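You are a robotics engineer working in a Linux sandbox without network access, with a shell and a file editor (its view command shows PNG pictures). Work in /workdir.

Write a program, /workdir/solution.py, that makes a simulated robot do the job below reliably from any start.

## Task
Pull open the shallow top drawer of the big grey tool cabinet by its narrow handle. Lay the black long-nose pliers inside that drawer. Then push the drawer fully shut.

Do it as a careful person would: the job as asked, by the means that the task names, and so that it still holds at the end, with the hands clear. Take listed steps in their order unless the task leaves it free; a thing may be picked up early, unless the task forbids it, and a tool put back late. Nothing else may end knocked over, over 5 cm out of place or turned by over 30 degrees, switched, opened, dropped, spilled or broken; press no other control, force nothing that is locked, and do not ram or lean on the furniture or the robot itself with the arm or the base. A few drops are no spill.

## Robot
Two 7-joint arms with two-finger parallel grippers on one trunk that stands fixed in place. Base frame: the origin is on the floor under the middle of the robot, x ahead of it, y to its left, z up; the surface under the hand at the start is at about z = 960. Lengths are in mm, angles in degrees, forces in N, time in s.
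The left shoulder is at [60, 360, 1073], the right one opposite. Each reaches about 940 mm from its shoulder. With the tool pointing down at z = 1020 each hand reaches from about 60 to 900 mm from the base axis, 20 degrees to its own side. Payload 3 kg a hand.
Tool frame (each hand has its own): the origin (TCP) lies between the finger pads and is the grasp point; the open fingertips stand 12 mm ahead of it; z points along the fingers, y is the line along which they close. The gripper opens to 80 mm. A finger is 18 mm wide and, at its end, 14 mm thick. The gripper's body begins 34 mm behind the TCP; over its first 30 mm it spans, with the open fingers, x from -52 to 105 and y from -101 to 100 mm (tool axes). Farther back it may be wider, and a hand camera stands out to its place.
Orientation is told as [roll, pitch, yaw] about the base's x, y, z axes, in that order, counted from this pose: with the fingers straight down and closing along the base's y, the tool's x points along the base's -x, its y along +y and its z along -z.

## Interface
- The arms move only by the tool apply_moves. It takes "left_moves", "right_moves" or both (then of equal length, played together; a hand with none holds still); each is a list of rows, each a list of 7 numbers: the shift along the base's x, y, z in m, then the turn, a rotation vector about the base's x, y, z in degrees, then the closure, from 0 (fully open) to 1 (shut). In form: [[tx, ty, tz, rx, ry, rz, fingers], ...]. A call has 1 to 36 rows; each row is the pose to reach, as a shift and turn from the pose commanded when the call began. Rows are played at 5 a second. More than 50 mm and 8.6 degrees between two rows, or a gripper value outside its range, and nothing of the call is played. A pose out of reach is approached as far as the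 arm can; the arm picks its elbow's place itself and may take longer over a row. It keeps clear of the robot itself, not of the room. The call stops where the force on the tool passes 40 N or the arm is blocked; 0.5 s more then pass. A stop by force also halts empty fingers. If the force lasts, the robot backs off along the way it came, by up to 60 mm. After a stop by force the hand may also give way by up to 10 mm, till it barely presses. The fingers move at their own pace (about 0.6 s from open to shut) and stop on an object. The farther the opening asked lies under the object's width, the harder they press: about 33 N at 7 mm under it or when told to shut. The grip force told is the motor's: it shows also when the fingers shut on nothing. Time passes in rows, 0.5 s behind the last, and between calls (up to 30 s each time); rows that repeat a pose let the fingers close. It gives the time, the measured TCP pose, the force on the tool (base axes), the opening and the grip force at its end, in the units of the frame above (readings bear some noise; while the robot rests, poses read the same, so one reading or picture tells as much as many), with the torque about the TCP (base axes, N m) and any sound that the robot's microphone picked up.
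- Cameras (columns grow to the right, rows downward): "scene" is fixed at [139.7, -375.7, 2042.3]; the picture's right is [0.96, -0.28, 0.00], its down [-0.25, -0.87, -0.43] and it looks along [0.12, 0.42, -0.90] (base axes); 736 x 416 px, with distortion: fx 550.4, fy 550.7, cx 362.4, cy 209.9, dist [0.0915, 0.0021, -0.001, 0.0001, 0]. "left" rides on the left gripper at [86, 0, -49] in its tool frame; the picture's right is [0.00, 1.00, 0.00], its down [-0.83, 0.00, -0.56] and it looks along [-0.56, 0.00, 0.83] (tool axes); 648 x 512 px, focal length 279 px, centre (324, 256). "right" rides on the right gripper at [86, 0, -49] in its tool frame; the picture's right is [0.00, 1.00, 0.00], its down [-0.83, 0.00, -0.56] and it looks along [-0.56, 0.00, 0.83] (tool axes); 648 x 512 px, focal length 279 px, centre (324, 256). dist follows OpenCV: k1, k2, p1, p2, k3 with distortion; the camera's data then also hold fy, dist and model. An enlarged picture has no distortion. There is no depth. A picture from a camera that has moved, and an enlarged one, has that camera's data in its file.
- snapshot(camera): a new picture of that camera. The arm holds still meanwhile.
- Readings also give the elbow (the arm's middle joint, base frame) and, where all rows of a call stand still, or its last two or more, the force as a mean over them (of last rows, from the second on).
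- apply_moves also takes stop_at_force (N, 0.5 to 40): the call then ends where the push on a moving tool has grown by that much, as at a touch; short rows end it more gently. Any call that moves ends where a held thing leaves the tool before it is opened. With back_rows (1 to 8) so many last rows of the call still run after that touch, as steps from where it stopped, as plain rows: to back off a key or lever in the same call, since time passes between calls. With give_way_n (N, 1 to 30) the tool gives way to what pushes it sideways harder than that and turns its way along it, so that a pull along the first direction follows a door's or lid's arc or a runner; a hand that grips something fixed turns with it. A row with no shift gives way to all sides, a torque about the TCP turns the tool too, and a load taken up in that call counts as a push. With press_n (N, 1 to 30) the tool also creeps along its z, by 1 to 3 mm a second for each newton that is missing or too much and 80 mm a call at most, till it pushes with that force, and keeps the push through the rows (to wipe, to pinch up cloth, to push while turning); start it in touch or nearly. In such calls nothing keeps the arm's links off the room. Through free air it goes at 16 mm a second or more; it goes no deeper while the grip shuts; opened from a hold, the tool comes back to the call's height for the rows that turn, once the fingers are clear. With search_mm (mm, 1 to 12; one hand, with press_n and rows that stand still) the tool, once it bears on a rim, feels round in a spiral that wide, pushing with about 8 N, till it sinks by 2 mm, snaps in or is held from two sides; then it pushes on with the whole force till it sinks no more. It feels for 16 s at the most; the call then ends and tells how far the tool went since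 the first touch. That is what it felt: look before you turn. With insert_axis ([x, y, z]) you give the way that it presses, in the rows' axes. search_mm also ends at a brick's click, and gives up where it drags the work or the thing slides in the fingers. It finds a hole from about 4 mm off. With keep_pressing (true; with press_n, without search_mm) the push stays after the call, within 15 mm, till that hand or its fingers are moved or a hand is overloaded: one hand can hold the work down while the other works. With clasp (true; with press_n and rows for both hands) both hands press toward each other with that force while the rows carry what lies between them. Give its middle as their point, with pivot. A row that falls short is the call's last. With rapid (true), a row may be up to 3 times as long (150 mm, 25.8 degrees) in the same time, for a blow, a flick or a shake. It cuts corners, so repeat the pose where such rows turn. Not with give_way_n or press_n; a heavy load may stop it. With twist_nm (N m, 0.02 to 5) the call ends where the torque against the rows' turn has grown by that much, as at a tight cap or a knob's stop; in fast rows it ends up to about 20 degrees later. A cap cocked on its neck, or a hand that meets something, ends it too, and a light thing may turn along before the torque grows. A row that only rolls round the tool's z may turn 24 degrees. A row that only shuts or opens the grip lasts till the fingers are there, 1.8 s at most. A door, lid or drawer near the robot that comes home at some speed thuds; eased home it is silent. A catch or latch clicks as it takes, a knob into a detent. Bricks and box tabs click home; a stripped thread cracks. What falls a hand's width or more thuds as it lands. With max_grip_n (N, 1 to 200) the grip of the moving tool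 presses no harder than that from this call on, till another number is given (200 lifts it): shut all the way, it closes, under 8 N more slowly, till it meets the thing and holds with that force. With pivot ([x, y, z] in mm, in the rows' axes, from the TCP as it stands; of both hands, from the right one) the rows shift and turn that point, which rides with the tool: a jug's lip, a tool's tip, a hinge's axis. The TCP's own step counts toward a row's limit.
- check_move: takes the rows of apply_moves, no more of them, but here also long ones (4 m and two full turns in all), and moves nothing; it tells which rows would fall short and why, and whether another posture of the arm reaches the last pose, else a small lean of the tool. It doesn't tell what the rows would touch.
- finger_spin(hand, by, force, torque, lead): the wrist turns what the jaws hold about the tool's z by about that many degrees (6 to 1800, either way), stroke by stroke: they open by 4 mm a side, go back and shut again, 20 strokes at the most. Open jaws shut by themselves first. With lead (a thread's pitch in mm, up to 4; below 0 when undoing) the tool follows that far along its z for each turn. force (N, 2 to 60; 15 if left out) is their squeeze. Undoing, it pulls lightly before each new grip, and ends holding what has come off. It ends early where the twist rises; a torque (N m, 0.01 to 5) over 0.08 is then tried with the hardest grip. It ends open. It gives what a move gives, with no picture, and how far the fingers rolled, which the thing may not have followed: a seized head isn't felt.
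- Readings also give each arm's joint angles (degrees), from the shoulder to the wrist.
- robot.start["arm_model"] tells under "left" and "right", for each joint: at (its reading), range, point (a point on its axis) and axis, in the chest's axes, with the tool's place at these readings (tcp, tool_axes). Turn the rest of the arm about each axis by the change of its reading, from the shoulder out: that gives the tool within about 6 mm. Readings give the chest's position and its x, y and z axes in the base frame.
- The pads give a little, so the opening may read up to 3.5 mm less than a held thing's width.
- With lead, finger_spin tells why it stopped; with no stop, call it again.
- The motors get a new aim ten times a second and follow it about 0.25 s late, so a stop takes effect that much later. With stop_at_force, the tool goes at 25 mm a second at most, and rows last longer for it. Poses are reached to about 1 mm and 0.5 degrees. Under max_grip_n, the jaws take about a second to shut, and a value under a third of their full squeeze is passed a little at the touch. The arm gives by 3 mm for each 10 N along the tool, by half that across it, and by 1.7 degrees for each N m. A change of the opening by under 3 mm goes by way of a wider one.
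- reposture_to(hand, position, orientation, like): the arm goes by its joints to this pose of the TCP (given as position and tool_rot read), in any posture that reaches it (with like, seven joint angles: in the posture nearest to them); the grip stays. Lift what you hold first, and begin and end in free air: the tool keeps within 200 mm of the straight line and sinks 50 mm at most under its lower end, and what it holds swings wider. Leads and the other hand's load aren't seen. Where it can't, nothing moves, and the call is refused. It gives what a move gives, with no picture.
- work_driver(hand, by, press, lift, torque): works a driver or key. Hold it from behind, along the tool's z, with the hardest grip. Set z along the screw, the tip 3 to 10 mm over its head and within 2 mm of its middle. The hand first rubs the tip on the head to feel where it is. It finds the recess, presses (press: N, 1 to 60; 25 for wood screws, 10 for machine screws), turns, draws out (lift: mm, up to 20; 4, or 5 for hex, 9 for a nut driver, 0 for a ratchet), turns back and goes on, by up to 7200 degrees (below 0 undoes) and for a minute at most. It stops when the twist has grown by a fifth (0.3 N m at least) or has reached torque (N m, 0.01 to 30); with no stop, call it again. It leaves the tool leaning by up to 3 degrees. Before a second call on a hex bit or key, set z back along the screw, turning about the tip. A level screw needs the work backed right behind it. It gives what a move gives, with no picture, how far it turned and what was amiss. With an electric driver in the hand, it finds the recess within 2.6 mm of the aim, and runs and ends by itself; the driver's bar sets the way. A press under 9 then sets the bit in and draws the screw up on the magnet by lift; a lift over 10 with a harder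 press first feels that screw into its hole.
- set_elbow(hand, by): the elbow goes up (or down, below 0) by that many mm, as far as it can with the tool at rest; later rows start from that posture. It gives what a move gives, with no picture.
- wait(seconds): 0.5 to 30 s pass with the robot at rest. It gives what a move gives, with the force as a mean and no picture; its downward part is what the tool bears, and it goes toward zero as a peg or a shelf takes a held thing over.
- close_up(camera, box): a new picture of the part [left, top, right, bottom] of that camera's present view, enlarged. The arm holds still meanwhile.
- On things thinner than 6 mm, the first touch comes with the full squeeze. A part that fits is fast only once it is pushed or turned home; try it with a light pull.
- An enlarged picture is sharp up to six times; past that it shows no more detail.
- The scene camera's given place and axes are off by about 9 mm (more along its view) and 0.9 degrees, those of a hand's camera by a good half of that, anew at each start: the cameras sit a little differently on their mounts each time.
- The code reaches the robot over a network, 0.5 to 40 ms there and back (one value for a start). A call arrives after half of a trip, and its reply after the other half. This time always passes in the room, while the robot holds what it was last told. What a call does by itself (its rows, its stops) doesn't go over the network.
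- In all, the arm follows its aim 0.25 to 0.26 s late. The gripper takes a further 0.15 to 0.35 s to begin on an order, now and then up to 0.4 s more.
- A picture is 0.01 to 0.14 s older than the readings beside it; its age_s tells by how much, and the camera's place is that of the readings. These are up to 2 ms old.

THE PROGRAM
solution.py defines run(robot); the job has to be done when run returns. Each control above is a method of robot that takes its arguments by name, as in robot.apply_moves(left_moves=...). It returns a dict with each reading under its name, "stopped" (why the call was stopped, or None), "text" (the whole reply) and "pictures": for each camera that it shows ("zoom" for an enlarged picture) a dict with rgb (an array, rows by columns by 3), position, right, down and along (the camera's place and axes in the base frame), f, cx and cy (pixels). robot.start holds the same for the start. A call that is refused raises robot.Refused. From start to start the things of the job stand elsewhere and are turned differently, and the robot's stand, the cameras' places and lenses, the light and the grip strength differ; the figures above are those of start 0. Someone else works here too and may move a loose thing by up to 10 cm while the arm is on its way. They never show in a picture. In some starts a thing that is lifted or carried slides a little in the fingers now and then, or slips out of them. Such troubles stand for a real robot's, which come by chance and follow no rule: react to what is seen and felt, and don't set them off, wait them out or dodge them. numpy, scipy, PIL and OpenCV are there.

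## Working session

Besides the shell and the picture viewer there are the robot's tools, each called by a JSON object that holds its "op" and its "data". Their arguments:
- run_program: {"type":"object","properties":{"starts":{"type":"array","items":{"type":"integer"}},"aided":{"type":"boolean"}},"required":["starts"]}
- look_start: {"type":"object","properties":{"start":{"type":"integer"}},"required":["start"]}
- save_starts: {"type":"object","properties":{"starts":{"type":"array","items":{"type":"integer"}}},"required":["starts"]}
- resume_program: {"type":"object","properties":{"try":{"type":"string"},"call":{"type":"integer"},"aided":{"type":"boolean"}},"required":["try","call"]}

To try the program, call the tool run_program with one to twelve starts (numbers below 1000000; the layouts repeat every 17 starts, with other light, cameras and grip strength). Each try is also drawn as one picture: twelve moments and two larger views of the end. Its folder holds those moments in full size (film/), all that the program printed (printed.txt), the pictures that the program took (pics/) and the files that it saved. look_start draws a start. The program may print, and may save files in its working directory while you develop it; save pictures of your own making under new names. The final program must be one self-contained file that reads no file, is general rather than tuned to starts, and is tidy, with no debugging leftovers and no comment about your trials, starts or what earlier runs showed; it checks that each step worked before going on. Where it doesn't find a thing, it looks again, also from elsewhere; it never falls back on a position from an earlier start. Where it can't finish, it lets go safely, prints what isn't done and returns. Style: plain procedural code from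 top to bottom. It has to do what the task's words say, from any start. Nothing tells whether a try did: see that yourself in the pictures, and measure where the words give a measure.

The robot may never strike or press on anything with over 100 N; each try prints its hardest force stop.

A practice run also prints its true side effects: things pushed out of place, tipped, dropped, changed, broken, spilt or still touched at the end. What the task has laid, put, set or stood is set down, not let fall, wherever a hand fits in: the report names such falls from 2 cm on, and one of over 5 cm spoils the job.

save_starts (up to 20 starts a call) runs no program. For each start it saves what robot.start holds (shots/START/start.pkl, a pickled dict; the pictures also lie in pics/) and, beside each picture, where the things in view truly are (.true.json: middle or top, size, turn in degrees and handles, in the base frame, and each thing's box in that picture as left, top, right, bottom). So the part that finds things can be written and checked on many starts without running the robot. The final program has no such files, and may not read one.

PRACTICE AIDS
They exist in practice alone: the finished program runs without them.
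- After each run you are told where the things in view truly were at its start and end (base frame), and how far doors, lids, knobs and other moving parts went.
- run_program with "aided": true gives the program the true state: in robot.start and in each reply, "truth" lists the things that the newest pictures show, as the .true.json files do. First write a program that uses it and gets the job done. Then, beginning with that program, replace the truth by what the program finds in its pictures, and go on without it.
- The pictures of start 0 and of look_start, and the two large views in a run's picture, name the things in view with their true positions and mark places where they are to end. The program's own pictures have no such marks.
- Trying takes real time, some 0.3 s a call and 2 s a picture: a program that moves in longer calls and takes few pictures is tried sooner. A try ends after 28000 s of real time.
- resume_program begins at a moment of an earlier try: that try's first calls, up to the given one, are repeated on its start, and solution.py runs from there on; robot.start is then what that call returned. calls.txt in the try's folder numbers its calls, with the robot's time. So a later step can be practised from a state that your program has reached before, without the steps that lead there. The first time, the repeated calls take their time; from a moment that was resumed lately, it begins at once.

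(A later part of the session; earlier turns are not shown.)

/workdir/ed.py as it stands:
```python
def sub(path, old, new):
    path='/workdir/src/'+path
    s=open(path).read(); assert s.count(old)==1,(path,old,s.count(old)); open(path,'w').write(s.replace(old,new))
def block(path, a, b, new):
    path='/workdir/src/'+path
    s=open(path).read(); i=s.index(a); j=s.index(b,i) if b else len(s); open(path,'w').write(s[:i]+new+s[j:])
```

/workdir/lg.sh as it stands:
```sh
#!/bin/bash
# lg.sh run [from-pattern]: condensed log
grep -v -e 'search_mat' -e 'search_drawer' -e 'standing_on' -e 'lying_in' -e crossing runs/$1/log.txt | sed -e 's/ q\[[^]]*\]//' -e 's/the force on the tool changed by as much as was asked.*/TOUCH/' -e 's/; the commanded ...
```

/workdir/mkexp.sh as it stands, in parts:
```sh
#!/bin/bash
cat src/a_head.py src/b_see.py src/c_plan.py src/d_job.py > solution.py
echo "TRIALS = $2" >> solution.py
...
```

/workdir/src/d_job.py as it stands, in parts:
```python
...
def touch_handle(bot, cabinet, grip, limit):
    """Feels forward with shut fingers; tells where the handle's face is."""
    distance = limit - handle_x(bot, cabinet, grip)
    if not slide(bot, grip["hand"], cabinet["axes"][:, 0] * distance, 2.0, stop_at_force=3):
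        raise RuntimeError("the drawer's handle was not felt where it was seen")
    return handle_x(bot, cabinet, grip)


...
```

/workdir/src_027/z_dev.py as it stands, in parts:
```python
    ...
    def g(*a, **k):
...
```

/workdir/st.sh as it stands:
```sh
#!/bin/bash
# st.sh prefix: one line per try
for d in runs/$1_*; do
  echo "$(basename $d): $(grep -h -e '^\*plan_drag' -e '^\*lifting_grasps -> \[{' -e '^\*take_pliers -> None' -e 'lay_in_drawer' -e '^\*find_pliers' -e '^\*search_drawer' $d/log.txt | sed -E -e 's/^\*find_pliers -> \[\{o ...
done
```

```bash
cd /workdir; ./st.sh 033; echo; grep -n -B4 -A2 "40 N\|passe\|blocked" runs/033_start223/log.txt | cut -c1-330; echo; ./lg.sh 033_start220 210 | grep -v "lifting_grasps -> \[\]" | sed -n '/find_pliers/,$p' | head -75
```

```text
033_start212: (663,116,966,146 0.81) Ll-41 x (680,73,966,131 0.81) Ll-41 laid 0.60 
033_start213: (761,81,966,-146 0.85) Ll-41 SLIP (763,83,966,-153 0.85) Dl6r0p0 (734,84,966,-153 0.86) Ll-41 SLIP (745,75,966,-151 0.87) Ll-41 SLIP (672,79,966,-167 0.87) Ll-56 laid 0.62 
033_start214: (796,99,966,35 0.88) Ll-41 laid 0.65 
033_start215: (682,97,966,73 0.87) Ll-41 laid 0.65 
033_start216: (858,129,966,-3 0.83) Ll-56 laid 0.62 
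033_start217: (775,146,966,63 0.85) Ll-41 laid 0.62 
033_start218: (678,65,966,-178 0.86) Ll-56 SLIP (451,-102,858,179 0.65) Ll-41 laid 0.65 
033_start219: (725,159,966,-4 0.86) Ll-56 laid 0.66 
033_start220: (763,129,966,21 0.85) Ll-41 x (779,56,966,16 0.84) Dl6r0p15 (778,112,966,15 0.85) Ll-41 SLIP (516,43,858,-148 0.69) Dl-58r-12p0 x (517,43,858,-147 0.66) NOPLAN 
033_start221: (552,151,966,-179 0.82) Dl-88r0p0 (551,132,966,-178 0.83) Ll-56 laid 0.70 
033_start222: (695,72,966,156 0.82) Ll-41 laid 0.62 
033_start223: (877,-247,966,169 0.78) Dr6r0p-18 (772,-247,966,169 0.84) Lr-41 x (842,-198,966,140 0.78) Dr6r0p15 (781,-199,966,140 0.79) Lr-41 laid 0.72 

9-*search_mat -> {origin:[ 874.7 -245.6  966.5], yaw:170.74, spread:0.00, score:0.64}
10-      10.5 l n5 [545.0, 49.1, 1249.1] [0.1, -0.2, -0.1] F[0.3, -0.8, 0.3] g79.9 q[38  4 -5 88  0 88 32] 
11-      15.2 l n21 [501.8, -147.4, 1152.9] [72.7, -0.3, -90.3] F[0.1, -0.5, 0.1] g0.1 q[ 54   8   5 113 -90  55  26] 
12-      18.4 l n13 [550.6, -224.3, 917.1] [90.3, -0.5, -111.7] F[0.3, -0.6, 0.2] g0.1 q[  56   42    1  102 -139   61   67] 
13:      21.3 l n19 [571.2, -224.5, 916.8] [90.2, -0.4, -111.7] F[0.1, -0.6, 0.5] g7.9 q[  55   43    0   98 -140   59   67] ['stops so far: 1, the hardest at 40 N', 'stopped in row 13 (left hand): the force on the tool passed its limit at 40 N (the readings are from after the stop); the commanded pose is now the me']
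14-  *touch_handle -> -0.11
15:      22.1 l n1 [561.8, -224.4, 916.7] [90.2, -0.4, -111.7] F[0.8, 0.5, -0.8] g0.1 q[  55   42    1  100 -140   60   67] ['stops so far: 1, the hardest at 40 N']
16:      23.8 l n1 [561.6, -224.5, 916.8] [90.2, -0.4, -111.7] F[-0.1, 0.7, 0.1] g61.5 q[  55   42    1  100 -140   60   67] ['stops so far: 1, the hardest at 40 N']
17:      25.5 l n6 [589.0, -225.4, 915.1] [90.1, -0.4, -111.7] F[-0.3, -0.1, -0.3] g61.5 q[  54   45    0   95 -141   57   66] ['stops so far: 1, the hardest at 40 N']
18:      27.2 l n3 [588.7, -225.4, 916.0] [90.2, -0.2, -111.7] F[-0.8, 0.7, 0.8] g24.1 q[  54   45    0   95 -141   57   66] ['stops so far: 1, the hardest at 40 N']
19:      28.8 l n5 [573.5, -225.5, 915.9] [90.1, 0.0, -111.5] F[8.3, -0.2, 0.1] g24.1 q[  54   44    1   98 -140   59   66] ['stops so far: 1, the hardest at 40 N']
20:      33.3 l n20 [300.8, -225.1, 916.0] [90.3, 0.0, -111.0] F[4.2, 5.2, 1.2] g24.1 q[  70   32   13  122 -120   83   64] ['stops so far: 1, the hardest at 40 N']
21:      34.8 l n1 [300.8, -225.1, 916.0] [90.3, 0.0, -111.0] F[-0.5, 0.5, 0.0] g61.9 q[  70   32   13  122 -120   83   64] ['stops so far: 1, the hardest at 40 N']
22:      35.8 l n2 [262.7, -228.1, 915.8] [90.1, -0.5, -111.1] F[0.2, -0.2, -0.5] g61.9 q[  73   32   15  123 -116   86   64] ['stops so far: 1, the hardest at 40 N']
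23:      40.5 l n21 [508.8, -109.6, 1170.7] [59.0, 0.2, -73.1] F[0.0, -1.1, -1.0] g61.9 q[ 51   8   8 106 -66  67  14] ['stops so far: 1, the hardest at 40 N']
24:      44.4 l n17 [546.6, 50.6, 1249.9] [0.1, 0.0, -0.2] F[0.8, -0.7, -0.2] g61.9 q[33  4 -1 88  0 89 32] ['stops so far: 1, the hardest at 40 N']
25-*open_drawer -> 287.90
26:      47.0 l n10 [399.1, 360.1, 1350.5] [-0.1, -0.1, -0.2] F[1.1, 0.1, -0.1] g61.9 q[ 27 -35 -16 108  -9 105  11] ['stops so far: 1, the hardest at 40 N']
27:      49.6 r n7 [520.0, -281.4, 1150.0] [-0.2, 9.9, -0.2] F[0.2, 0.5, 0.3] g80.2 q[-19 -12  26 117   6  84   5] ['stops so far: 1, the hardest at 40 N']
28-  #truth [916.0, -246.0, 966.0] yaw 170.0 tilt 0 pivot [877.0, -248.0, 960.0] open -0.0
29:      50.8 r n3 [583.4, -206.9, 1190.2] [0.0, 0.1, 0.0] F[0.4, -0.5, -0.2] g80.2 q[-16  -4  31 105   2  79  15] ['stops so far: 1, the hardest at 40 N']
30-  #truth [916.0, -246.0, 966.0] yaw 170.0 tilt 0 pivot [877.0, -248.0, 960.0] open -0.0
31:      52.7 r n6 [763.0, -294.7, 1190.6] [0.1, 0.0, 0.0] F[0.4, 0.6, -1.5] g80.2 q[-10  34  26  54 -14  94  11] ['stops so far: 1, the hardest at 40 N']
32-  #truth [916.0, -246.0, 966.0] yaw 170.0 tilt 0 pivot [877.0, -248.0, 960.0] open -0.0
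33-  *search_mat -> {origin:[ 877.6 -246.   966.5], yaw:169.93, spread:0.00, score:0.77}
--
36-*find_pliers -> [{origin:[ 877.1 -247.7  966.5], yaw:169.48, spread:0.00, score:0.78}, right, [view, view, view]]
37-*standing_on_mat -> arr(2892, 3)
38-*lying_in_drawer -> arr(2400, 3)
39-*lifting_grasps -> []
40:      58.5 r n4 [705.6, -423.7, 1230.5] [-0.1, 7.8, 0.3] F[-0.9, -0.9, -0.4] g80.2 q[-21  30  26  54 -13 106   0] ['stops so far: 1, the hardest at 40 N']
41-  #truth [916.0, -246.0, 966.0] yaw 170.0 tilt 0 pivot [877.0, -248.0, 960.0] open -0.0
42:      63.5 r n21 [834.7, -310.2, 1169.3] [0.1, 15.1, 159.9] F[-0.9, 0.1, 0.4] g80.2 q[ -18   44   45   53  -38   81 -143] ['stops so far: 1, the hardest at 40 N']
43-  #truth [916.0, -246.0, 966.0] yaw 170.0 tilt 0 pivot [877.0, -248.0, 960.0] open -0.0
44-*standing_on_mat -> arr(3925, 3)
45-*lying_in_drawer -> arr(2400, 3)
46-*lifting_grasps -> []
47-*plan_drag -> {cost:0.45, hand:right, spot:[6, 0, 0, 23, 0.00], stance:[0, -18, 180], gap:43, position:[ 871.2 -246.6  974.2], angles:[  0.  -18.  -10.5], goal:{origin:[ 772.1 -247.7  966.5], yaw:169.48, spread:0.00, score:0.78}, shift:[-105.    0.    0.], turn:[0. 0. 0.]}
48:      71.0 r n21 [831.5, -263.9, 1137.5] [0.0, -11.6, 22.1] F[-0.8, 0.3, 0.2] g80.2 q[-10  42  30  55 -18  76  -8] ['stops so far: 1, the hardest at 40 N']
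49:      72.5 r n5 [855.1, -249.9, 1129.5] [0.3, -18.0, -10.6] F[-1.2, 0.4, 0.1] g80.2 q[ -2  42  21  56 -21  68  27] ['stops so far: 1, the hardest at 40 N']
50:      73.8 r n3 [870.9, -244.9, 1049.9] [-0.3, -18.1, -10.3] F[-0.2, -0.2, -0.8] g80.2 q[ -3  47  22  59 -25  61  29] ['stops so far: 1, the hardest at 40 N']
51-  #truth [916.0, -246.0, 966.0] yaw 170.0 tilt 0 pivot [877.0, -248.0, 960.0] open -0.0
52-  *search_pliers -> {origin:[ 878.7 -248.5  966.5], yaw:169.94, spread:0.25, score:0.86}
53:      75.4 r n4 [873.1, -248.8, 1019.1] [0.3, -17.9, -10.4] F[-0.6, 0.4, -0.7] g42.9 q[ -4  48  21  61 -25  57  30] ['stops so far: 1, the hardest at 40 N']
54:      76.3 r n2 [872.2, -246.5, 1008.5] [0.2, -17.9, -10.4] F[0.4, -0.2, 0.1] g42.9 q[ -4  48  21  62 -25  56  30] ['stops so far: 1, the hardest at 40 N']
55:      77.8 r n5 [872.5, -246.8, 986.8] [0.3, -17.9, -10.4] F[-0.4, 0.8, 0.5] g42.9 q[ -4  49  20  64 -26  54  31] ['stops so far: 1, the hardest at 40 N']
56:      80.2 r n10 [872.2, -246.8, 974.6] [0.2, -17.9, -10.4] F[0.2, -0.4, 1.1] g42.9 q[ -4  50  20  64 -26  52  31] ['stops so far: 1, the hardest at 40 N', "stopped in row 9 (right hand): the force on the tool changed by as much as was asked; the commanded pose now lies on the row's line, as far along as t"]
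57-  *feel_down -> 0.41
58-  #truth [916.0, -246.0, 966.0] yaw 170.0 tilt 0 pivot [877.0, -248.0, 960.0] open -0.0
59-  *refine_pliers -> {origin:[ 884.2 -249.   966.5], yaw:169.68, spread:2.91, score:0.53}
60:      81.9 r n3 [872.7, -247.1, 974.7] [0.1, -17.8, -10.3] F[0.9, -0.3, 0.6] g22.3 q[ -4  50  20  64 -26  53  31] ['stops so far: 1, the hardest at 40 N']
61-*take_pliers -> {origin:[ 878.7 -248.5  966.5], yaw:169.94, spread:0.00, score:0.86}
62:      84.4 r n10 [767.6, -246.9, 975.1] [0.2, -17.7, -10.4] F[0.3, -0.2, -2.2] g22.3 q[ -9  29  21  99 -25  39  36] ['stops so far: 1, the hardest at 40 N']
63:      85.5 r n1 [767.8, -246.8, 976.2] [0.2, -17.7, -10.4] F[0.5, 0.0, 0.6] g36.4 q[ -9  29  21  99 -25  39  36] ['stops so far: 1, the hardest at 40 N']
64:      86.7 r n3 [767.4, -247.3, 1006.3] [0.2, -17.7, -10.4] F[0.0, -0.5, -0.9] g36.4 q[ -9  27  22  98 -23  42  35] ['stops so far: 1, the hardest at 40 N']
65:      88.2 r n5 [767.8, -247.0, 1130.8] [0.2, -17.8, -10.4] F[0.3, -1.1, 0.3] g79.9 q[ -9  21  24  88 -17  57  30] ['stops so far: 1, the hardest at 40 N']
66:      90.1 r n7 [519.4, -279.9, 1150.2] [-0.1, 9.7, 0.1] F[-0.7, 0.1, 0.0] g79.9 q[-19 -12  26 117   6  84   5] ['stops so far: 1, the hardest at 40 N']
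67-  #truth [811.0, -246.0, 966.0] yaw 169.0 tilt 0 pivot [772.0, -248.0, 960.0] open -0.0
68:      91.5 r n4 [580.7, -189.4, 1189.5] [-0.1, 0.4, 0.1] F[0.4, 0.3, 0.4] g79.9 q[-15  -3  32 104   2  79  17] ['stops so far: 1, the hardest at 40 N']
69-  #truth [811.0, -246.0, 966.0] yaw 169.0 tilt 0 pivot [772.0, -248.0, 960.0] open -0.0
70:      94.0 r n6 [759.6, -280.2, 1191.5] [0.0, -0.2, 0.1] F[0.3, 0.1, 0.7] g79.9 q[ -9  34  27  56 -14  93  12] ['stops so far: 1, the hardest at 40 N']
71-  #truth [811.0, -246.0, 966.0] yaw 169.0 tilt 0 pivot [772.0, -248.0, 960.0] open -0.0
72-  *search_mat -> {origin:[ 774.9 -246.7  966.5], yaw:169.81, spread:0.00, score:0.76}
--
75-*find_pliers -> [{origin:[ 772.  -247.3  966.5], yaw:169.03, spread:0.00, score:0.84}, right, [view, view, view]]
76-*standing_on_mat -> arr(2912, 3)
77-*lying_in_drawer -> arr(2410, 3)
78-*lifting_grasps -> [{cost:0.29, hand:right, spot:[-41, 0, 0, 51, 0.00], stance:[0, 0, 180], gap:71, position:[ 812.3 -255.1  972. ], angles:[  0.   0. -11.]}, {cost:0.66, hand:right, spot:[-36, 0, 0, 49, 0.60], stance:[0, 0, 180], gap:69, position:[ 807.3 -254.1  972. ], angles:[  0.   0. -11.]}, {cost:0.68, hand:right, spot:
79:      99.2 r n2 [786.6, -258.5, 1127.9] [0.0, 0.0, -10.9] F[-0.4, -0.1, -0.5] g79.9 q[ -6  39  24  55 -15  88  25] ['stops so far: 1, the hardest at 40 N']
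80:      100.5 r n3 [812.9, -255.5, 1046.5] [-0.1, 0.0, -10.9] F[-0.2, 0.4, 0.3] g79.9 q[ -4  46  22  56 -16  81  25] ['stops so far: 1, the hardest at 40 N']
81-  #truth [811.0, -246.0, 966.0] yaw 169.0 tilt 0 pivot [772.0, -248.0, 960.0] open -0.0
82-  *search_pliers -> {origin:[ 772.6 -248.   966.5], yaw:169.76, spread:0.00, score:0.88}
83:      102.9 r n4 [813.0, -254.4, 1017.9] [0.3, 0.1, -10.5] F[0.8, -0.1, -0.1] g71.0 q[ -6  47  24  60 -18  77  26] ['stops so far: 1, the hardest at 40 N']
84:      103.8 r n2 [812.9, -255.1, 1008.1] [0.2, 0.1, -10.5] F[-0.6, 0.1, 0.5] g71.0 q[ -6  47  24  61 -18  76  26] ['stops so far: 1, the hardest at 40 N']
85:      105.3 r n5 [813.2, -255.5, 983.0] [0.2, 0.1, -10.5] F[0.2, 0.4, -0.8] g71.0 q[ -7  48  24  63 -18  73  26] ['stops so far: 1, the hardest at 40 N']
86:      107.5 r n9 [812.8, -255.4, 972.4] [0.2, 0.1, -10.5] F[0.6, -0.1, 0.9] g71.0 q[ -7  48  24  64 -18  71  26] ['stops so far: 1, the hardest at 40 N', "stopped in row 8 (right hand): the force on the tool changed by as much as was asked; the commanded pose now lies on the row's line, as far along as t"]
87-  *feel_down -> 0.40
88-  #truth [876.0, -217.0, 966.0] yaw 142.0 tilt 0 pivot [841.0, -201.0, 960.0] open 2.6
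89-  *refine_pliers -> {origin:[ 774.  -247.5  966.5], yaw:173.83, spread:1.09, score:0.09}
90-*take_pliers -> None
91:      110.2 r n6 [811.0, -255.5, 1128.8] [0.5, 0.0, -10.5] F[-0.3, 0.7, -0.2] g80.3 q[ 9 54 -4 27  4 99 18] ['stops so far: 1, the hardest at 40 N']
92:      113.4 r n8 [523.0, -280.8, 1150.5] [0.0, 10.0, 0.2] F[-0.4, 1.2, 0.2] g80.3 q[ 11 -10  -2 116   1  84   9] ['stops so far: 1, the hardest at 40 N']
93-  #truth [876.0, -217.0, 966.0] yaw 142.0 tilt 0 pivot [841.0, -201.0, 960.0] open 2.6
94:      115.6 r n4 [579.8, -189.7, 1190.2] [-0.3, 0.0, -0.2] F[0.7, 0.3, 0.3] g80.3 q[ 15  -3   3 104   0  79  18] ['stops so far: 1, the hardest at 40 N']
95-  #truth [876.0, -217.0, 966.0] yaw 142.0 tilt 0 pivot [841.0, -201.0, 960.0] open 2.6
96:      117.4 r n6 [759.5, -278.3, 1190.7] [0.3, 0.1, -0.1] F[0.0, 0.2, 0.0] g80.3 q[ 7 32 -1 55  1 93  6] ['stops so far: 1, the hardest at 40 N']
97-  #truth [876.0, -217.0, 966.0] yaw 142.0 tilt 0 pivot [841.0, -201.0, 960.0] open 2.6
98-  *search_mat -> {origin:[ 841.8 -200.   966.5], yaw:140.54, spread:3.04, score:0.77}
--
101-*find_pliers -> [{origin:[ 842.3 -198.2  966.5], yaw:140.35, spread:3.73, score:0.78}, right, [view, view, view]]
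102-*standing_on_mat -> arr(2905, 3)
103-*lying_in_drawer -> arr(2413, 3)
104-*lifting_grasps -> []
105:      122.7 r n4 [707.8, -381.9, 1230.1] [0.0, 8.0, 0.1] F[-0.3, 0.5, -0.4] g80.3 q[  0  28  -3  54   1 106  -3] ['stops so far: 1, the hardest at 40 N']
106-  #truth [876.0, -217.0, 966.0] yaw 142.0 tilt 0 pivot [841.0, -201.0, 960.0] open 2.6
107:      127.5 r n21 [827.6, -265.4, 1169.4] [0.0, 14.8, 160.4] F[-0.3, -0.5, 0.2] g80.3 q[  -2   38   18   54  -19   77 -146] ['stops so far: 1, the hardest at 40 N']
108-  #truth [876.0, -217.0, 966.0] yaw 142.0 tilt 0 pivot [841.0, -201.0, 960.0] open 2.6
109-*standing_on_mat -> arr(3541, 3)
110-*lying_in_drawer -> arr(2413, 3)
111-*lifting_grasps -> []
112-*plan_drag -> {cost:0.94, hand:right, spot:[6, 0, 0, 23, 0.00], stance:[0, 15, 0], gap:43, position:[ 837.7 -194.3  973.9], angles:[  0.   15.  140.4], goal:{origin:[ 782.3 -198.2  966.5], yaw:140.35, spread:3.73, score:0.78}, shift:[-60.   0.   0.], turn:[0. 0. 0.]}
113:      131.2 r n3 [814.2, -200.1, 1128.5] [-0.2, 15.2, 139.7] F[0.8, 0.8, 0.0] g80.3 q[   7   39   14   56  -22   78 -119] ['stops so far: 1, the hardest at 40 N']
114:      133.0 r n3 [837.7, -194.8, 1050.1] [-0.1, 15.0, 140.4] F[0.0, 0.2, -0.8] g80.3 q[   7   46   14   56  -23   71 -118] ['stops so far: 1, the hardest at 40 N']
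115-  #truth [876.0, -217.0, 966.0] yaw 142.0 tilt 0 pivot [841.0, -201.0, 960.0] open 2.6
116-  *search_pliers -> {origin:[ 842.8 -200.6  966.5], yaw:140.94, spread:3.37, score:0.87}
117:      134.6 r n4 [837.5, -196.3, 1019.5] [-0.1, 15.0, 141.0] F[0.0, 0.0, 0.1] g43.1 q[   6   46   14   60  -24   67 -118] ['stops so far: 1, the hardest at 40 N']
118:      135.5 r n2 [838.1, -196.7, 1009.3] [-0.1, 15.0, 141.0] F[-0.5, -0.4, -0.7] g43.1 q[   6   47   14   61  -24   66 -118] ['stops so far: 1, the hardest at 40 N']
119:      137.1 r n5 [838.1, -196.6, 986.1] [-0.1, 15.0, 140.9] F[-0.2, 0.6, 0.1] g43.1 q[   6   48   13   63  -24   63 -117] ['stops so far: 1, the hardest at 40 N']
120:      139.4 r n10 [838.6, -196.8, 974.3] [0.0, 15.0, 141.0] F[-0.3, -0.3, -0.5] g43.1 q[   6   48   13   64  -25   62 -116] ['stops so far: 1, the hardest at 40 N', "stopped in row 9 (right hand): the force on the tool changed by as much as was asked; the commanded pose now lies on the row's line, as far along as t"]
121-  *feel_down -> 0.38
122-  #truth [876.0, -217.0, 966.0] yaw 142.0 tilt 0 pivot [841.0, -201.0, 960.0] open 2.6
123-  *refine_pliers -> {origin:[ 841.  -198.7  966.5], yaw:140.86, spread:3.29, score:0.82}
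124:      141.0 r n3 [838.5, -196.9, 974.4] [0.0, 14.9, 141.0] F[-0.3, -1.0, -0.6] g22.1 q[   6   48   13   64  -25   62 -116] ['stops so far: 1, the hardest at 40 N']
125-*take_pliers -> {origin:[ 842.8 -200.6  966.5], yaw:140.94, spread:0.00, score:0.87}
126:      143.0 r n7 [777.6, -196.8, 974.6] [-0.1, 14.8, 141.0] F[-0.5, -0.2, -2.1] g22.1 q[   4   35   14   86  -25   54 -112] ['stops so far: 1, the hardest at 40 N']
127:      143.9 r n1 [778.0, -196.7, 975.5] [-0.1, 14.8, 141.0] F[-0.7, 0.5, -0.6] g36.1 q[   4   35   14   86  -25   54 -112] ['stops so far: 1, the hardest at 40 N']
128:      145.0 r n3 [778.2, -196.8, 1005.4] [-0.1, 14.8, 141.0] F[0.4, -0.2, 0.3] g36.1 q[   4   33   15   84  -24   57 -113] ['stops so far: 1, the hardest at 40 N']
129:      146.6 r n5 [778.3, -197.1, 1129.5] [-0.1, 14.9, 141.0] F[0.7, 0.1, 0.1] g79.7 q[   4   30   16   72  -21   72 -118] ['stops so far: 1, the hardest at 40 N']
130:      150.9 r n19 [519.5, -280.0, 1150.4] [0.0, 10.0, 0.1] F[0.5, 0.0, 0.5] g79.7 q[  4 -11   5 117   2  84   8] ['stops so far: 1, the hardest at 40 N']
131-  #truth [816.0, -217.0, 966.0] yaw 141.0 tilt 0 pivot [782.0, -200.0, 960.0] open -0.0
132:      152.3 r n4 [575.8, -147.7, 1190.7] [0.3, 0.3, -0.1] F[-1.0, 0.4, -0.2] g79.7 q[ 10  -1  13 102   1  79  22] ['stops so far: 1, the hardest at 40 N']
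133-  #truth [816.0, -217.0, 966.0] yaw 141.0 tilt 0 pivot [782.0, -200.0, 960.0] open -0.0
134:      154.2 r n6 [756.0, -240.0, 1190.1] [0.0, -0.2, 0.0] F[0.3, -0.1, 0.5] g79.7 q[ 5 32  8 55 -4 92 11] ['stops so far: 1, the hardest at 40 N']
135-  #truth [816.0, -217.0, 966.0] yaw 141.0 tilt 0 pivot [782.0, -200.0, 960.0] open -0.0
136-  *search_mat -> {origin:[ 782.3 -198.5  966.5], yaw:140.70, spread:0.00, score:0.73}
--
139-*find_pliers -> [{origin:[ 781.5 -199.7  966.5], yaw:140.77, spread:0.83, score:0.79}, right, [view, view, view]]
140-*standing_on_mat -> arr(3366, 3)
141-*lying_in_drawer -> arr(2409, 3)
142-*lifting_grasps -> [{cost:0.63, hand:right, spot:[-41, 0, 0, 51, 0.00], stance:[0, 0, 180], gap:71, position:[ 813.3 -225.6  972. ], angles:[  0.    0.  -39.2]}, {cost:0.88, hand:right, spot:[-41, 0, 0, 51, 0.00], stance:[0, 0, 0], gap:71, position:[ 813.3 -225.6  972. ], angles:[  0.    0.  140.8]}, {cost:1.07, hand:right, 
143:      158.9 r n5 [783.1, -230.2, 1129.3] [-0.2, -0.1, -39.2] F[0.0, -0.4, 0.4] g79.7 q[ 9 38  2 55 -1 88 50] ['stops so far: 1, the hardest at 40 N']
144:      160.2 r n3 [813.0, -225.9, 1046.4] [-0.2, 0.0, -39.1] F[0.1, 0.1, -0.8] g79.7 q[ 9 46  2 53 -1 81 50] ['stops so far: 1, the hardest at 40 N']
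145-  #truth [816.0, -217.0, 966.0] yaw 141.0 tilt 0 pivot [782.0, -200.0, 960.0] open -0.0
146-  *search_pliers -> {origin:[ 781.5 -200.4  966.5], yaw:140.84, spread:0.00, score:0.87}
147:      161.9 r n4 [813.7, -226.4, 1017.7] [0.2, 0.2, -39.1] F[0.2, 0.0, 0.2] g71.1 q[ 9 46  2 57 -1 77 50] ['stops so far: 1, the hardest at 40 N']
148:      162.9 r n2 [813.4, -226.4, 1007.4] [0.2, 0.2, -39.1] F[0.2, -0.2, -0.5] g71.1 q[ 9 46  2 59 -1 75 50] ['stops so far: 1, the hardest at 40 N']
149:      164.4 r n5 [813.3, -225.7, 984.2] [0.2, 0.2, -39.1] F[-0.3, 0.2, -1.0] g71.1 q[ 9 47  2 61 -1 72 50] ['stops so far: 1, the hardest at 40 N']
150:      166.8 r n10 [812.8, -225.7, 972.3] [0.1, 0.2, -39.1] F[0.0, -0.6, 0.3] g71.1 q[ 9 47  2 62 -1 71 50] ['stops so far: 1, the hardest at 40 N', "stopped in row 9 (right hand): the force on the tool changed by as much as was asked; the commanded pose now lies on the row's line, as far along as t"]
151-  *feel_down -> 0.30
152-  #truth [816.0, -217.0, 966.0] yaw 141.0 tilt 0 pivot [782.0, -200.0, 960.0] open -0.0
153-  *refine_pliers -> {origin:[ 783.6 -201.7  966.5], yaw:140.82, spread:1.22, score:0.85}
154:      168.9 r n3 [813.0, -226.0, 972.4] [0.3, -0.1, -39.0] F[1.8, 0.3, -0.6] g50.3 q[ 9 47  2 63 -1 70 50] ['stops so far: 1, the hardest at 40 N']
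155-*take_pliers -> {origin:[ 781.5 -200.4  966.5], yaw:140.84, spread:0.00, score:0.87}
156-  *plan_laying -> [[ 500.2 -390.5  864.4], [0.  0.  0.3]]
157-  *plan_carry -> [[[ 813.  -226.  1000.4], [  0.3  -0.1 -39. ]], [[ 591.  -345.3 1000.4], [0.00, 0.00, 0.30]], [[ 500.2 -390.5 1000.4], [0.  0.  0.3]]]
158:      173.3 r n18 [500.6, -390.1, 906.3] [0.2, 0.0, 0.1] F[-0.7, 0.4, -1.2] g49.9 q[ -5  -1   1 148   0  33  -4] ['stops so far: 1, the hardest at 40 N']
159:      175.0 r n6 [500.4, -390.2, 876.4] [0.2, 0.1, 0.1] F[0.0, 0.0, -1.6] g49.9 q[ -5   3   1 149   0  28  -4] ['stops so far: 1, the hardest at 40 N']
160:      177.1 r n9 [500.3, -390.5, 864.4] [0.1, 0.0, 0.1] F[-0.9, -0.1, 0.0] g49.9 q[ -5   5   1 149   0  26  -4] ['stops so far: 1, the hardest at 40 N', "stopped in row 8 (right hand): the force on the tool changed by as much as was asked; the commanded pose now lies on the row's line, as far along as t"]
161-  *feel_down -> -0.00
162:      178.2 r n1 [500.3, -390.5, 864.4] [0.1, 0.0, 0.1] F[-0.1, 0.0, -0.3] g63.8 q[ -5   5   1 149   0  26  -4] ['stops so far: 1, the hardest at 40 N']
163:      179.3 r n3 [500.2, -390.5, 894.8] [0.1, 0.0, 0.1] F[-0.1, -0.5, -1.4] g63.8 q[ -5   0   1 149   0  31  -4] ['stops so far: 1, the hardest at 40 N']
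164-*lay_in_drawer -> True
165:      181.6 r n8 [499.6, -390.4, 1129.8] [0.1, 0.0, 0.1] F[0.2, 0.9, 0.6] g80.0 q[ -4 -21   0 132   0  69  -4] ['stops so far: 1, the hardest at 40 N']
166:      182.7 r n2 [521.2, -390.2, 1149.6] [0.0, 10.0, 0.0] F[0.1, 0.2, 0.2] g80.0 q[ -4 -11   1 118   0  84  -4] ['stops so far: 1, the hardest at 40 N']
167-  #truth [498.0, -381.0, 858.0] yaw -180.0 tilt 0 pivot [460.0, -390.0, 853.0] open -0.0
168-*search_drawer -> {origin:[ 459.1 -390.   858.5], yaw:179.80, spread:0.28, score:0.72}
169:      185.5 r n7 [399.4, -359.8, 1350.1] [0.0, 0.1, 0.1] F[-0.3, 0.1, -0.4] g80.0 q[ -3 -32   2 108   1 104  -1] ['stops so far: 1, the hardest at 40 N']
170:      188.1 l n10 [546.1, 50.0, 1249.9] [0.2, 0.0, -0.1] F[1.0, 0.2, 0.4] g61.9 q[34  4 -1 87  0 89 32] ['stops so far: 1, the hardest at 40 N']
171:      192.9 l n21 [501.4, -148.4, 1152.8] [72.6, -0.1, -90.5] F[-0.7, 1.0, 0.1] g0.2 q[ 51   8   9 113 -90  56  26] ['stops so far: 1, the hardest at 40 N']
172:      196.7 l n16 [261.1, -225.9, 917.5] [89.9, -0.4, -111.8] F[-0.4, -0.1, 0.0] g0.2 q[  72   31   16  124 -117   86   64] ['stops so far: 1, the hardest at 40 N']
173:      199.8 l n36 [283.8, -225.9, 916.0] [89.8, -0.3, -111.8] F[0.0, 0.6, 1.4] g0.2 q[  70   31   15  123 -119   84   64] ['stops so far: 1, the hardest at 40 N', "stopped in row 13 (left hand): the force on the tool changed by as much as was asked; the commanded pose now lies on the row's line, as far along as t"]
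174-*touch_handle -> -287.40
175:      200.9 l n3 [292.7, -225.7, 916.2] [89.8, -0.3, -111.9] F[-4.5, 2.5, 1.2] g0.2 q[  70   31   14  123 -120   83   64] ['stops so far: 1, the hardest at 40 N']
176:      205.7 l n21 [538.3, -226.2, 915.9] [89.7, -0.3, -112.0] F[-4.9, 1.3, -0.8] g0.2 q[  54   41    4  103 -139   62   66] ['stops so far: 1, the hardest at 40 N']
177:      210.5 l n23 [571.3, -225.2, 915.8] [89.8, -0.3, -111.8] F[-1.1, -0.1, 1.1] g0.2 q[  53   43    3   98 -141   59   66] ['heard: click', 'stops so far: 1, the hardest at 40 N', "stopped in row 22 (left hand): the force on the tool changed by as much as was asked; the commanded pose now lies on the row's line, as far alon
178:      211.4 l n2 [557.8, -225.4, 916.1] [89.8, -0.3, -111.9] F[-0.1, 0.1, 0.2] g0.2 q[  53   42    3  100 -140   61   66] ['stops so far: 1, the hardest at 40 N']
179:      213.9 l n15 [571.3, -224.9, 916.0] [89.8, -0.3, -111.8] F[-0.1, 0.3, -0.2] g0.2 q[  52   43    3   98 -141   59   66] ['stops so far: 1, the hardest at 40 N', "stopped in row 10 (left hand): the force on the tool changed by as much as was asked; the commanded pose now lies on the row's line, as far along as t"]
180-*touch_handle -> 0.10
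181:      214.8 l n2 [551.5, -225.1, 916.0] [89.8, -0.3, -111.8] F[0.1, -0.1, 0.2] g0.2 q[  54   42    4  102 -140   61   66] ['stops so far: 1, the hardest at 40 N']
182:      219.6 l n21 [516.4, -82.4, 1185.5] [48.4, 0.1, -60.6] F[-0.1, 0.1, 0.1] g0.2 q[ 50  10   8  98 -52  76  11] ['stops so far: 1, the hardest at 40 N']
183:      222.9 l n14 [547.1, 50.1, 1249.5] [0.1, -0.1, -0.2] F[0.2, 0.3, -0.9] g0.2 q[33  4 -1 88  0 89 32] ['stops so far: 1, the hardest at 40 N']

*find_pliers -> [{origin:[763.3 129.6 966.5], yaw:21.57, spread:0.00, score:0.85}, left, [view, view, view]]
*lifting_grasps -> [{cost:0.70, hand:left, spot:[-41, 0, 0, 51, 0.00], stance:[0, 0, 0], gap:71, position:[725.2 114.5 972. ], angles:[ 0.   0.  21.6]}, {cost:0.80, hand:left, spot:[-36, 0, 0, 49, 0.60], stance
      54.0 l n3 [724.9, 116.0, 1132.4] [0.2, -0.4, 22.3] F[-0.2, -0.3, 1.4] g79.9 
      55.2 l n3 [723.9, 113.2, 1046.8] [-0.3, -0.1, 21.3] F[0.1, -0.6, 0.8] g79.9 
  #truth [732.0, 104.0, 966.0] yaw 22.0 tilt 0 pivot [764.0, 126.0, 960.0] open -0.0
  *search_pliers -> {origin:[764.7 127.3 966.5], yaw:21.65, spread:0.84, score:0.86}
      56.9 l n4 [726.3, 112.4, 1017.1] [0.4, 0.3, 21.3] F[0.0, 0.4, 0.7] g71.1 
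      57.8 l n2 [726.2, 112.5, 1006.9] [0.4, 0.3, 21.3] F[-0.2, -0.1, 0.0] g71.1 
      59.4 l n5 [726.5, 112.5, 984.8] [0.3, 0.3, 21.3] F[-0.5, 0.9, 1.3] g70.8 
      60.4 l n10 [726.6, 112.5, 984.6] [0.2, 0.3, 21.3] F[0.1, 0.8, 3.1] g70.7 ["stopped in row 3 (left hand): TOUCH
  *feel_down -> 12.60
*take_pliers -> None
      61.9 l n5 [726.7, 112.3, 1127.3] [0.2, 0.3, 21.2] F[-0.4, 0.6, -0.2] g79.9 
      63.7 l n6 [520.4, 20.4, 1153.1] [0.3, 10.0, 0.4] F[0.7, -0.8, 0.4] g79.9 
  #truth [754.0, 25.0, 966.0] yaw 32.0 tilt 0 pivot [781.0, 52.0, 960.0] open 29.8
      64.9 l n3 [563.5, 89.2, 1190.4] [-0.2, -0.1, -0.3] F[-0.7, -0.5, -0.5] g79.9 
  #truth [754.0, 25.0, 966.0] yaw 32.0 tilt 0 pivot [781.0, 52.0, 960.0] open 29.8
      66.8 l n6 [741.6, 178.9, 1190.1] [-0.1, 0.1, 0.2] F[0.9, 0.4, -0.2] g79.9 
  #truth [754.0, 25.0, 966.0] yaw 32.0 tilt 0 pivot [781.0, 52.0, 960.0] open 29.8
*find_pliers -> [{origin:[779.7  56.  966.5], yaw:16.61, spread:29.49, score:0.84}, left, [view, view, view]]
      71.8 l n6 [613.3, 16.0, 1228.5] [-0.1, 7.7, 0.2] F[-0.1, 0.0, -0.4] g79.9 
  #truth [754.0, 25.0, 966.0] yaw 32.0 tilt 0 pivot [781.0, 52.0, 960.0] open 29.8
      76.8 l n21 [758.3, 51.9, 1170.5] [0.2, 15.3, -160.4] F[0.1, -0.2, -0.4] g79.9 
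  #truth [754.0, 25.0, 966.0] yaw 32.0 tilt 0 pivot [781.0, 52.0, 960.0] open 29.8
*plan_drag -> {cost:2.14, hand:left, spot:[6, 0, 0, 23, 0.00], stance:[0, 15, 180], gap:49, position:[785.4  57.7 973.9], angles:[   0.    15.  -163.4], goal:{origin:[779.7 116.  966.5], yaw:16.61, spread:29.49
      79.8 l n2 [782.0, 59.6, 1131.0] [0.0, 14.9, -163.3] F[-0.1, -0.7, 0.1] g79.9 
      81.0 l n3 [786.3, 57.9, 1048.4] [0.0, 15.0, -163.2] F[0.3, 0.2, 0.3] g79.9 
  #truth [754.0, 25.0, 966.0] yaw 32.0 tilt 0 pivot [781.0, 52.0, 960.0] open 29.8
  *search_pliers -> {origin:[782.   50.7 966.5], yaw:17.01, spread:30.00, score:0.82}
      82.6 l n4 [786.6, 52.2, 1016.8] [0.0, 14.9, -163.3] F[-0.6, 0.3, -1.3] g49.1 
      83.5 l n2 [788.2, 52.2, 1007.4] [0.0, 14.9, -163.3] F[0.7, -0.4, 0.5] g49.1 
      85.0 l n5 [787.7, 52.4, 986.8] [0.0, 14.9, -163.3] F[-1.0, 0.3, -0.2] g49.1 
      87.4 l n10 [787.7, 52.2, 974.4] [0.0, 14.9, -163.2] F[-0.1, -0.6, 0.3] g49.1 ["stopped in row 9 (left hand): TOUCH
  *feel_down -> 0.48
  #truth [754.0, 25.0, 966.0] yaw 32.0 tilt 0 pivot [781.0, 52.0, 960.0] open 29.8
  *refine_pliers -> {origin:[781.2  52.1 966.5], yaw:16.33, spread:30.00, score:0.49}
      89.1 l n3 [787.8, 51.7, 974.4] [0.0, 14.9, -163.2] F[-0.3, -0.5, 0.4] g22.0 
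*take_pliers -> {origin:[782.   50.7 966.5], yaw:17.01, spread:0.00, score:0.82}
      91.0 l n7 [787.9, 111.5, 974.4] [0.0, 14.9, -163.3] F[0.3, -0.7, 0.7] g22.1 
      92.1 l n1 [787.9, 111.3, 974.4] [0.0, 14.9, -163.3] F[0.0, 0.7, 0.5] g36.2 
      93.3 l n3 [787.2, 112.6, 1005.5] [0.0, 14.9, -163.3] F[-0.1, 0.4, 0.2] g36.2 
      94.8 l n5 [787.5, 112.8, 1130.8] [0.0, 14.8, -163.3] F[-0.2, 0.1, -0.2] g79.5 
      99.5 l n21 [532.4, 11.4, 1146.9] [-0.1, 10.4, -6.8] F[0.3, 0.1, -0.5] g79.5 
      100.3 l n1 [520.1, 6.6, 1150.0] [0.0, 10.0, 0.4] F[0.5, 0.6, -0.2] g79.5 
  #truth [744.0, 90.0, 966.0] yaw 15.0 tilt 0 pivot [778.0, 109.0, 960.0] open -0.0
      101.5 l n3 [560.1, 82.5, 1188.0] [-0.1, 0.2, -0.4] F[-0.1, -0.7, 0.3] g79.5 
  #truth [744.0, 90.0, 966.0] yaw 15.0 tilt 0 pivot [778.0, 109.0, 960.0] open -0.0
      103.4 l n6 [740.4, 172.1, 1190.5] [0.0, 0.2, 0.0] F[-0.2, 0.0, 0.5] g79.5 
  #truth [744.0, 90.0, 966.0] yaw 15.0 tilt 0 pivot [778.0, 109.0, 960.0] open -0.0
*find_pliers -> [{origin:[778.  112.9 966.5], yaw:15.14, spread:0.00, score:0.85}, left, [view, view, view]]
*lifting_grasps -> [{cost:1.15, hand:left, spot:[-41, 0, 0, 51, 0.00], stance:[0, 0, 0], gap:71, position:[738.4 102.2 972. ], angles:[ 0.   0.  15.1]}, {cost:1.25, hand:left, spot:[-36, 0, 0, 49, 0.60], stance
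      107.7 l n3 [736.9, 101.3, 1130.8] [0.2, 0.0, 15.4] F[0.2, 0.9, 0.0] g79.5 
      108.8 l n3 [739.0, 102.5, 1046.3] [-0.4, -0.2, 15.2] F[-1.2, 0.0, 0.5] g79.5 
  #truth [744.0, 90.0, 966.0] yaw 15.0 tilt 0 pivot [778.0, 109.0, 960.0] open -0.0
  *search_pliers -> {origin:[779.7 110.6 966.5], yaw:15.24, spread:0.00, score:0.87}
      110.4 l n4 [739.5, 99.0, 1017.3] [0.2, -0.2, 15.2] F[0.1, -0.4, -0.3] g70.7 
      111.4 l n2 [740.0, 100.0, 1007.4] [0.2, -0.3, 15.2] F[0.8, 0.3, 0.4] g70.7 
      112.9 l n5 [740.7, 99.7, 983.4] [0.2, -0.3, 15.2] F[0.0, -0.3, -0.1] g70.7 
      115.0 l n9 [740.8, 99.6, 972.4] [0.1, -0.2, 15.2] F[0.1, 1.1, 1.3] g70.7 ["stopped in row 8 (left hand): TOUCH
  *feel_down -> 0.40
  #truth [744.0, 90.0, 966.0] yaw 15.0 tilt 0 pivot [778.0, 109.0, 960.0] open -0.0
  *refine_pliers -> {origin:[783.8 110.6 966.5], yaw:15.13, spread:0.00, score:0.81}
      116.7 l n3 [740.5, 99.8, 972.3] [0.0, 0.1, 15.1] F[0.1, 0.2, 0.4] g48.6 
*take_pliers -> {origin:[779.7 110.6 966.5], yaw:15.24, spread:0.00, score:0.87}
  *plan_laying -> [[500.4 -41.7 864.3], [   0.     0.  -180.4]]
  *plan_carry -> [[[ 740.5   99.8 1035.2], [ 0.   0.1 15.1]], [[ 591.7  102.9 1035.2], [0.00, 0.00, 15.10]], [[ 500.4  -41.7 1035.2], [   0.     0.  -180.4]]]
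      120.8 l n21 [566.2, 61.9, 1037.7] [0.4, -0.3, -40.1] F[0.5, -0.5, -0.1] g0.0 ['stopped in row 17 (left hand): the held thing left the tool
*lay_in_drawer -> False
      122.3 l n4 [566.0, 61.8, 1128.2] [0.4, -0.5, -40.2] F[-0.2, -0.3, -0.3] g79.8 
      124.3 l n7 [521.0, 61.8, 1150.4] [0.2, 10.3, 0.3] F[0.6, -0.7, -0.7] g79.8 
  #truth [551.0, 49.0, 870.0] yaw -153.0 tilt 171 pivot [515.0, 40.0, 882.0] open 4.4
      125.4 l n2 [541.5, 30.2, 1191.0] [-0.1, -0.2, -0.2] F[0.3, -0.1, -0.2] g79.8 
  #truth [551.0, 49.0, 870.0] yaw -153.0 tilt 171 pivot [515.0, 40.0, 882.0] open 4.4
      127.4 l n6 [725.3, 118.3, 1188.4] [-0.2, 0.1, 0.1] F[0.1, -0.2, 0.1] g79.8 
  #truth [551.0, 49.0, 870.0] yaw -153.0 tilt 171 pivot [515.0, 40.0, 882.0] open 4.4
```

View /workdir/runs/033_start220/film.png

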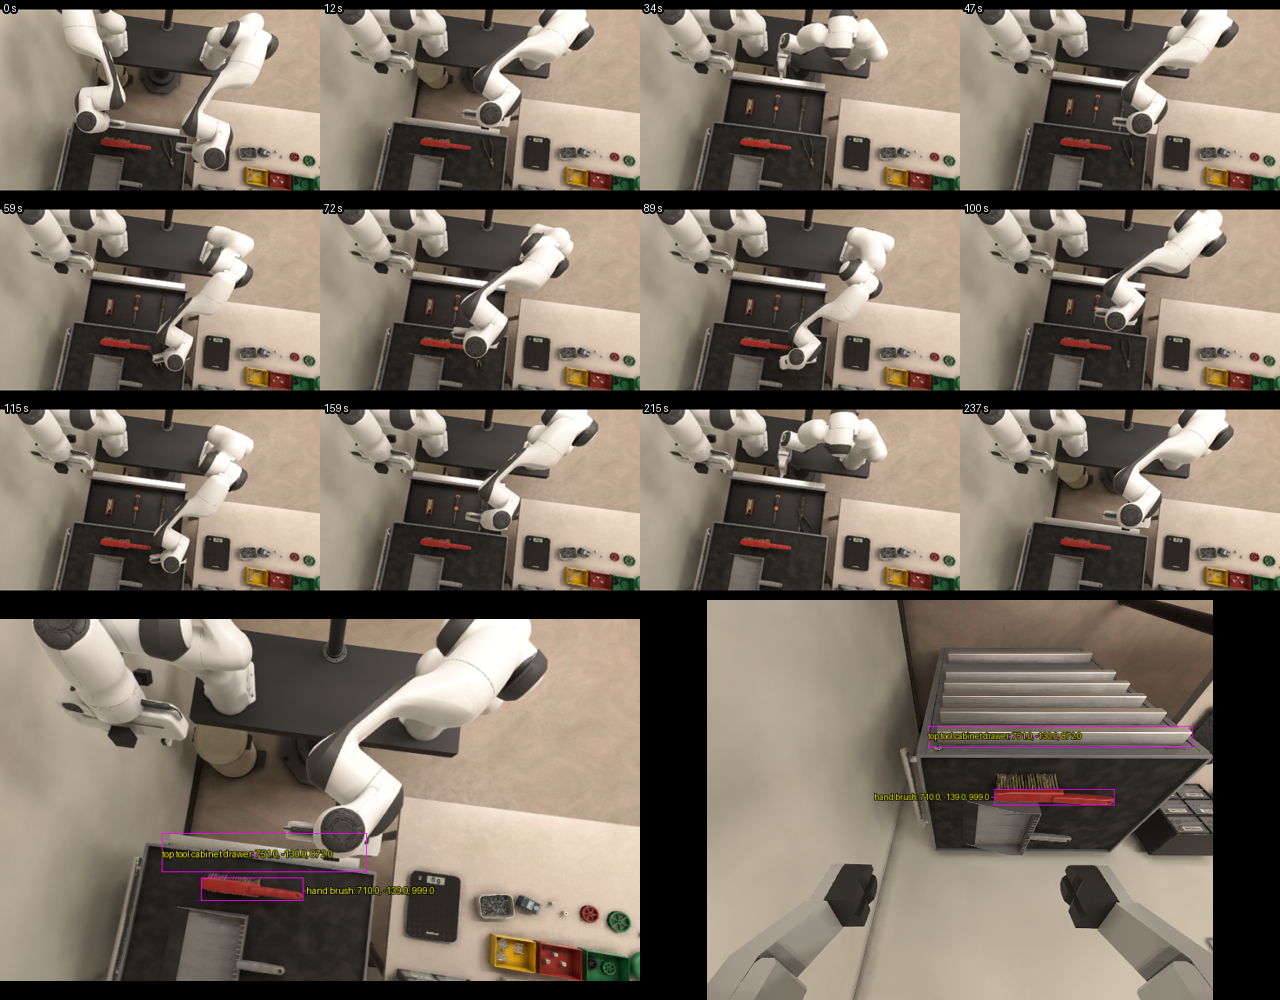

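```bash
cd /workdir && python3 - <<'E'
from ed import *
sub("d_job.py", '''cabinet["axes"][:, 0] * distance, 2.0, stop_at_force=3)''', '''cabinet["axes"][:, 0] * distance, 1.0, stop_at_force=3)''')
E
cat > t15.py <<'E'
import glob,re,sys
rows=[]
for d in sorted(glob.glob('runs/0*_start*')):
    r=int(d[5:8])
    if r not in (15,17,21,24,29,30,33) and r<34: continue
    try: L=open(d+'/log.txt').read().split('\n')
    except: continue
    for i,l in enumerate(L):
        if '*plan_laying' in l and 'take_pl' in L[i-1]:
            pre=[x for x in L[:i] if re.match(r' +[\d.]+ [lr] n',x)][-1]
            j=i; seq=[]
            while j<len(L) and 'lay_in_drawer' not in L[j]:
                if re.match(r' +[\d.]+ [lr] n',L[j]): seq.append(L[j])
                j+=1
            if not seq: continue
            lost=[x for x in seq if 'left the tool' in x]
            end=lost[0] if lost else [x for x in seq if 'changed by' in x or x is seq[-1]][0]
            f=lambda x:(float(x.split()[0]),eval(re.search(r'\[[^]]*\]',x).group()),float(re.search(r' g(-?[\d.]+)',x).group(1)),eval(re.findall(r'\[[^]]*\]',x)[1])[2])
            a,b=f(pre),f(end)
            rows.append((d[5:].replace('start',''),a[2],b[2],bool(lost),round(b[0]-a[0],1),[round(v) for v in a[1]],[round(v) for v in b[1]],round(a[3]),round(b[3])))
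two=[r for r in rows if r[1]>30]; one=[r for r in rows if r[1]<=30]
print('two-handle',len(two),'lost',sum(r[3] for r in two),' single',len(one),'lost',sum(r[3] for r in one))
for r in rows:
    if r[3] or abs(r[1]-r[2])>0.7: print(*r)
print('kept two:',[(r[1]) for r in two if not r[3]])
E
python3 t15.py
```

```text
two-handle 34 lost 9  single 21 lost 1
015_2 52.3 0.1 True 5.2 [864, -216, 975] [494, -387, 924] 19 0
015_3 47.1 41.2 False 13.4 [820, 130, 974] [444, -39, 865] -24 180
017_3 48.3 45.7 False 14.4 [761, 143, 972] [443, -37, 864] 6 180
017_4 49.5 0.0 True 4.0 [785, 183, 973] [501, 10, 998] 12 0
017_5 49.1 0.0 True 1.3 [841, 85, 976] [843, 85, 1014] 156 156
017_6 51.5 50.2 False 8.6 [751, -14, 972] [497, -99, 864] 6 -1
021_110 50.3 48.2 False 9.2 [700, 94, 972] [361, -44, 864] -32 0
021_4 50.7 0.1 True 2.2 [494, -2, 865] [494, -2, 908] 0 0
024_119 51.4 50.1 False 10.5 [661, 84, 973] [359, -42, 865] -31 0
029_203 49.2 0.0 True 6.7 [728, 112, 972] [634, 110, 1036] 22 -120
029_206 51.5 47.8 False 8.2 [812, -227, 972] [505, -396, 865] -31 0
030_206 52.2 49.7 False 8.5 [817, -258, 972] [498, -388, 865] -11 0
033_213 50.7 0.0 True 2.2 [797, 105, 973] [716, 106, 1032] 33 20
033_213 50.9 0.1 True 2.2 [772, 104, 973] [689, 108, 1036] 26 14
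033_213 50.2 0.0 True 3.0 [780, 97, 972] [581, 94, 1036] -151 -180
033_218 13.9 0.0 True 6.7 [736, 88, 972] [511, -79, 876] 11 9
033_220 48.6 0.0 True 4.1 [740, 100, 972] [566, 62, 1038] 15 -40
033_222 50.7 46.7 False 8.8 [734, 57, 972] [355, -48, 864] -24 0
kept two: [49.4, 47.1, 49.6, 48.3, 49.1, 51.5, 48.9, 50.3, 49.0, 51.9, 49.1, 50.7, 51.4, 51.8, 49.8, 51.1, 51.5, 52.2, 50.2, 48.7, 50.9, 50.1, 50.9, 50.7, 50.3]
```

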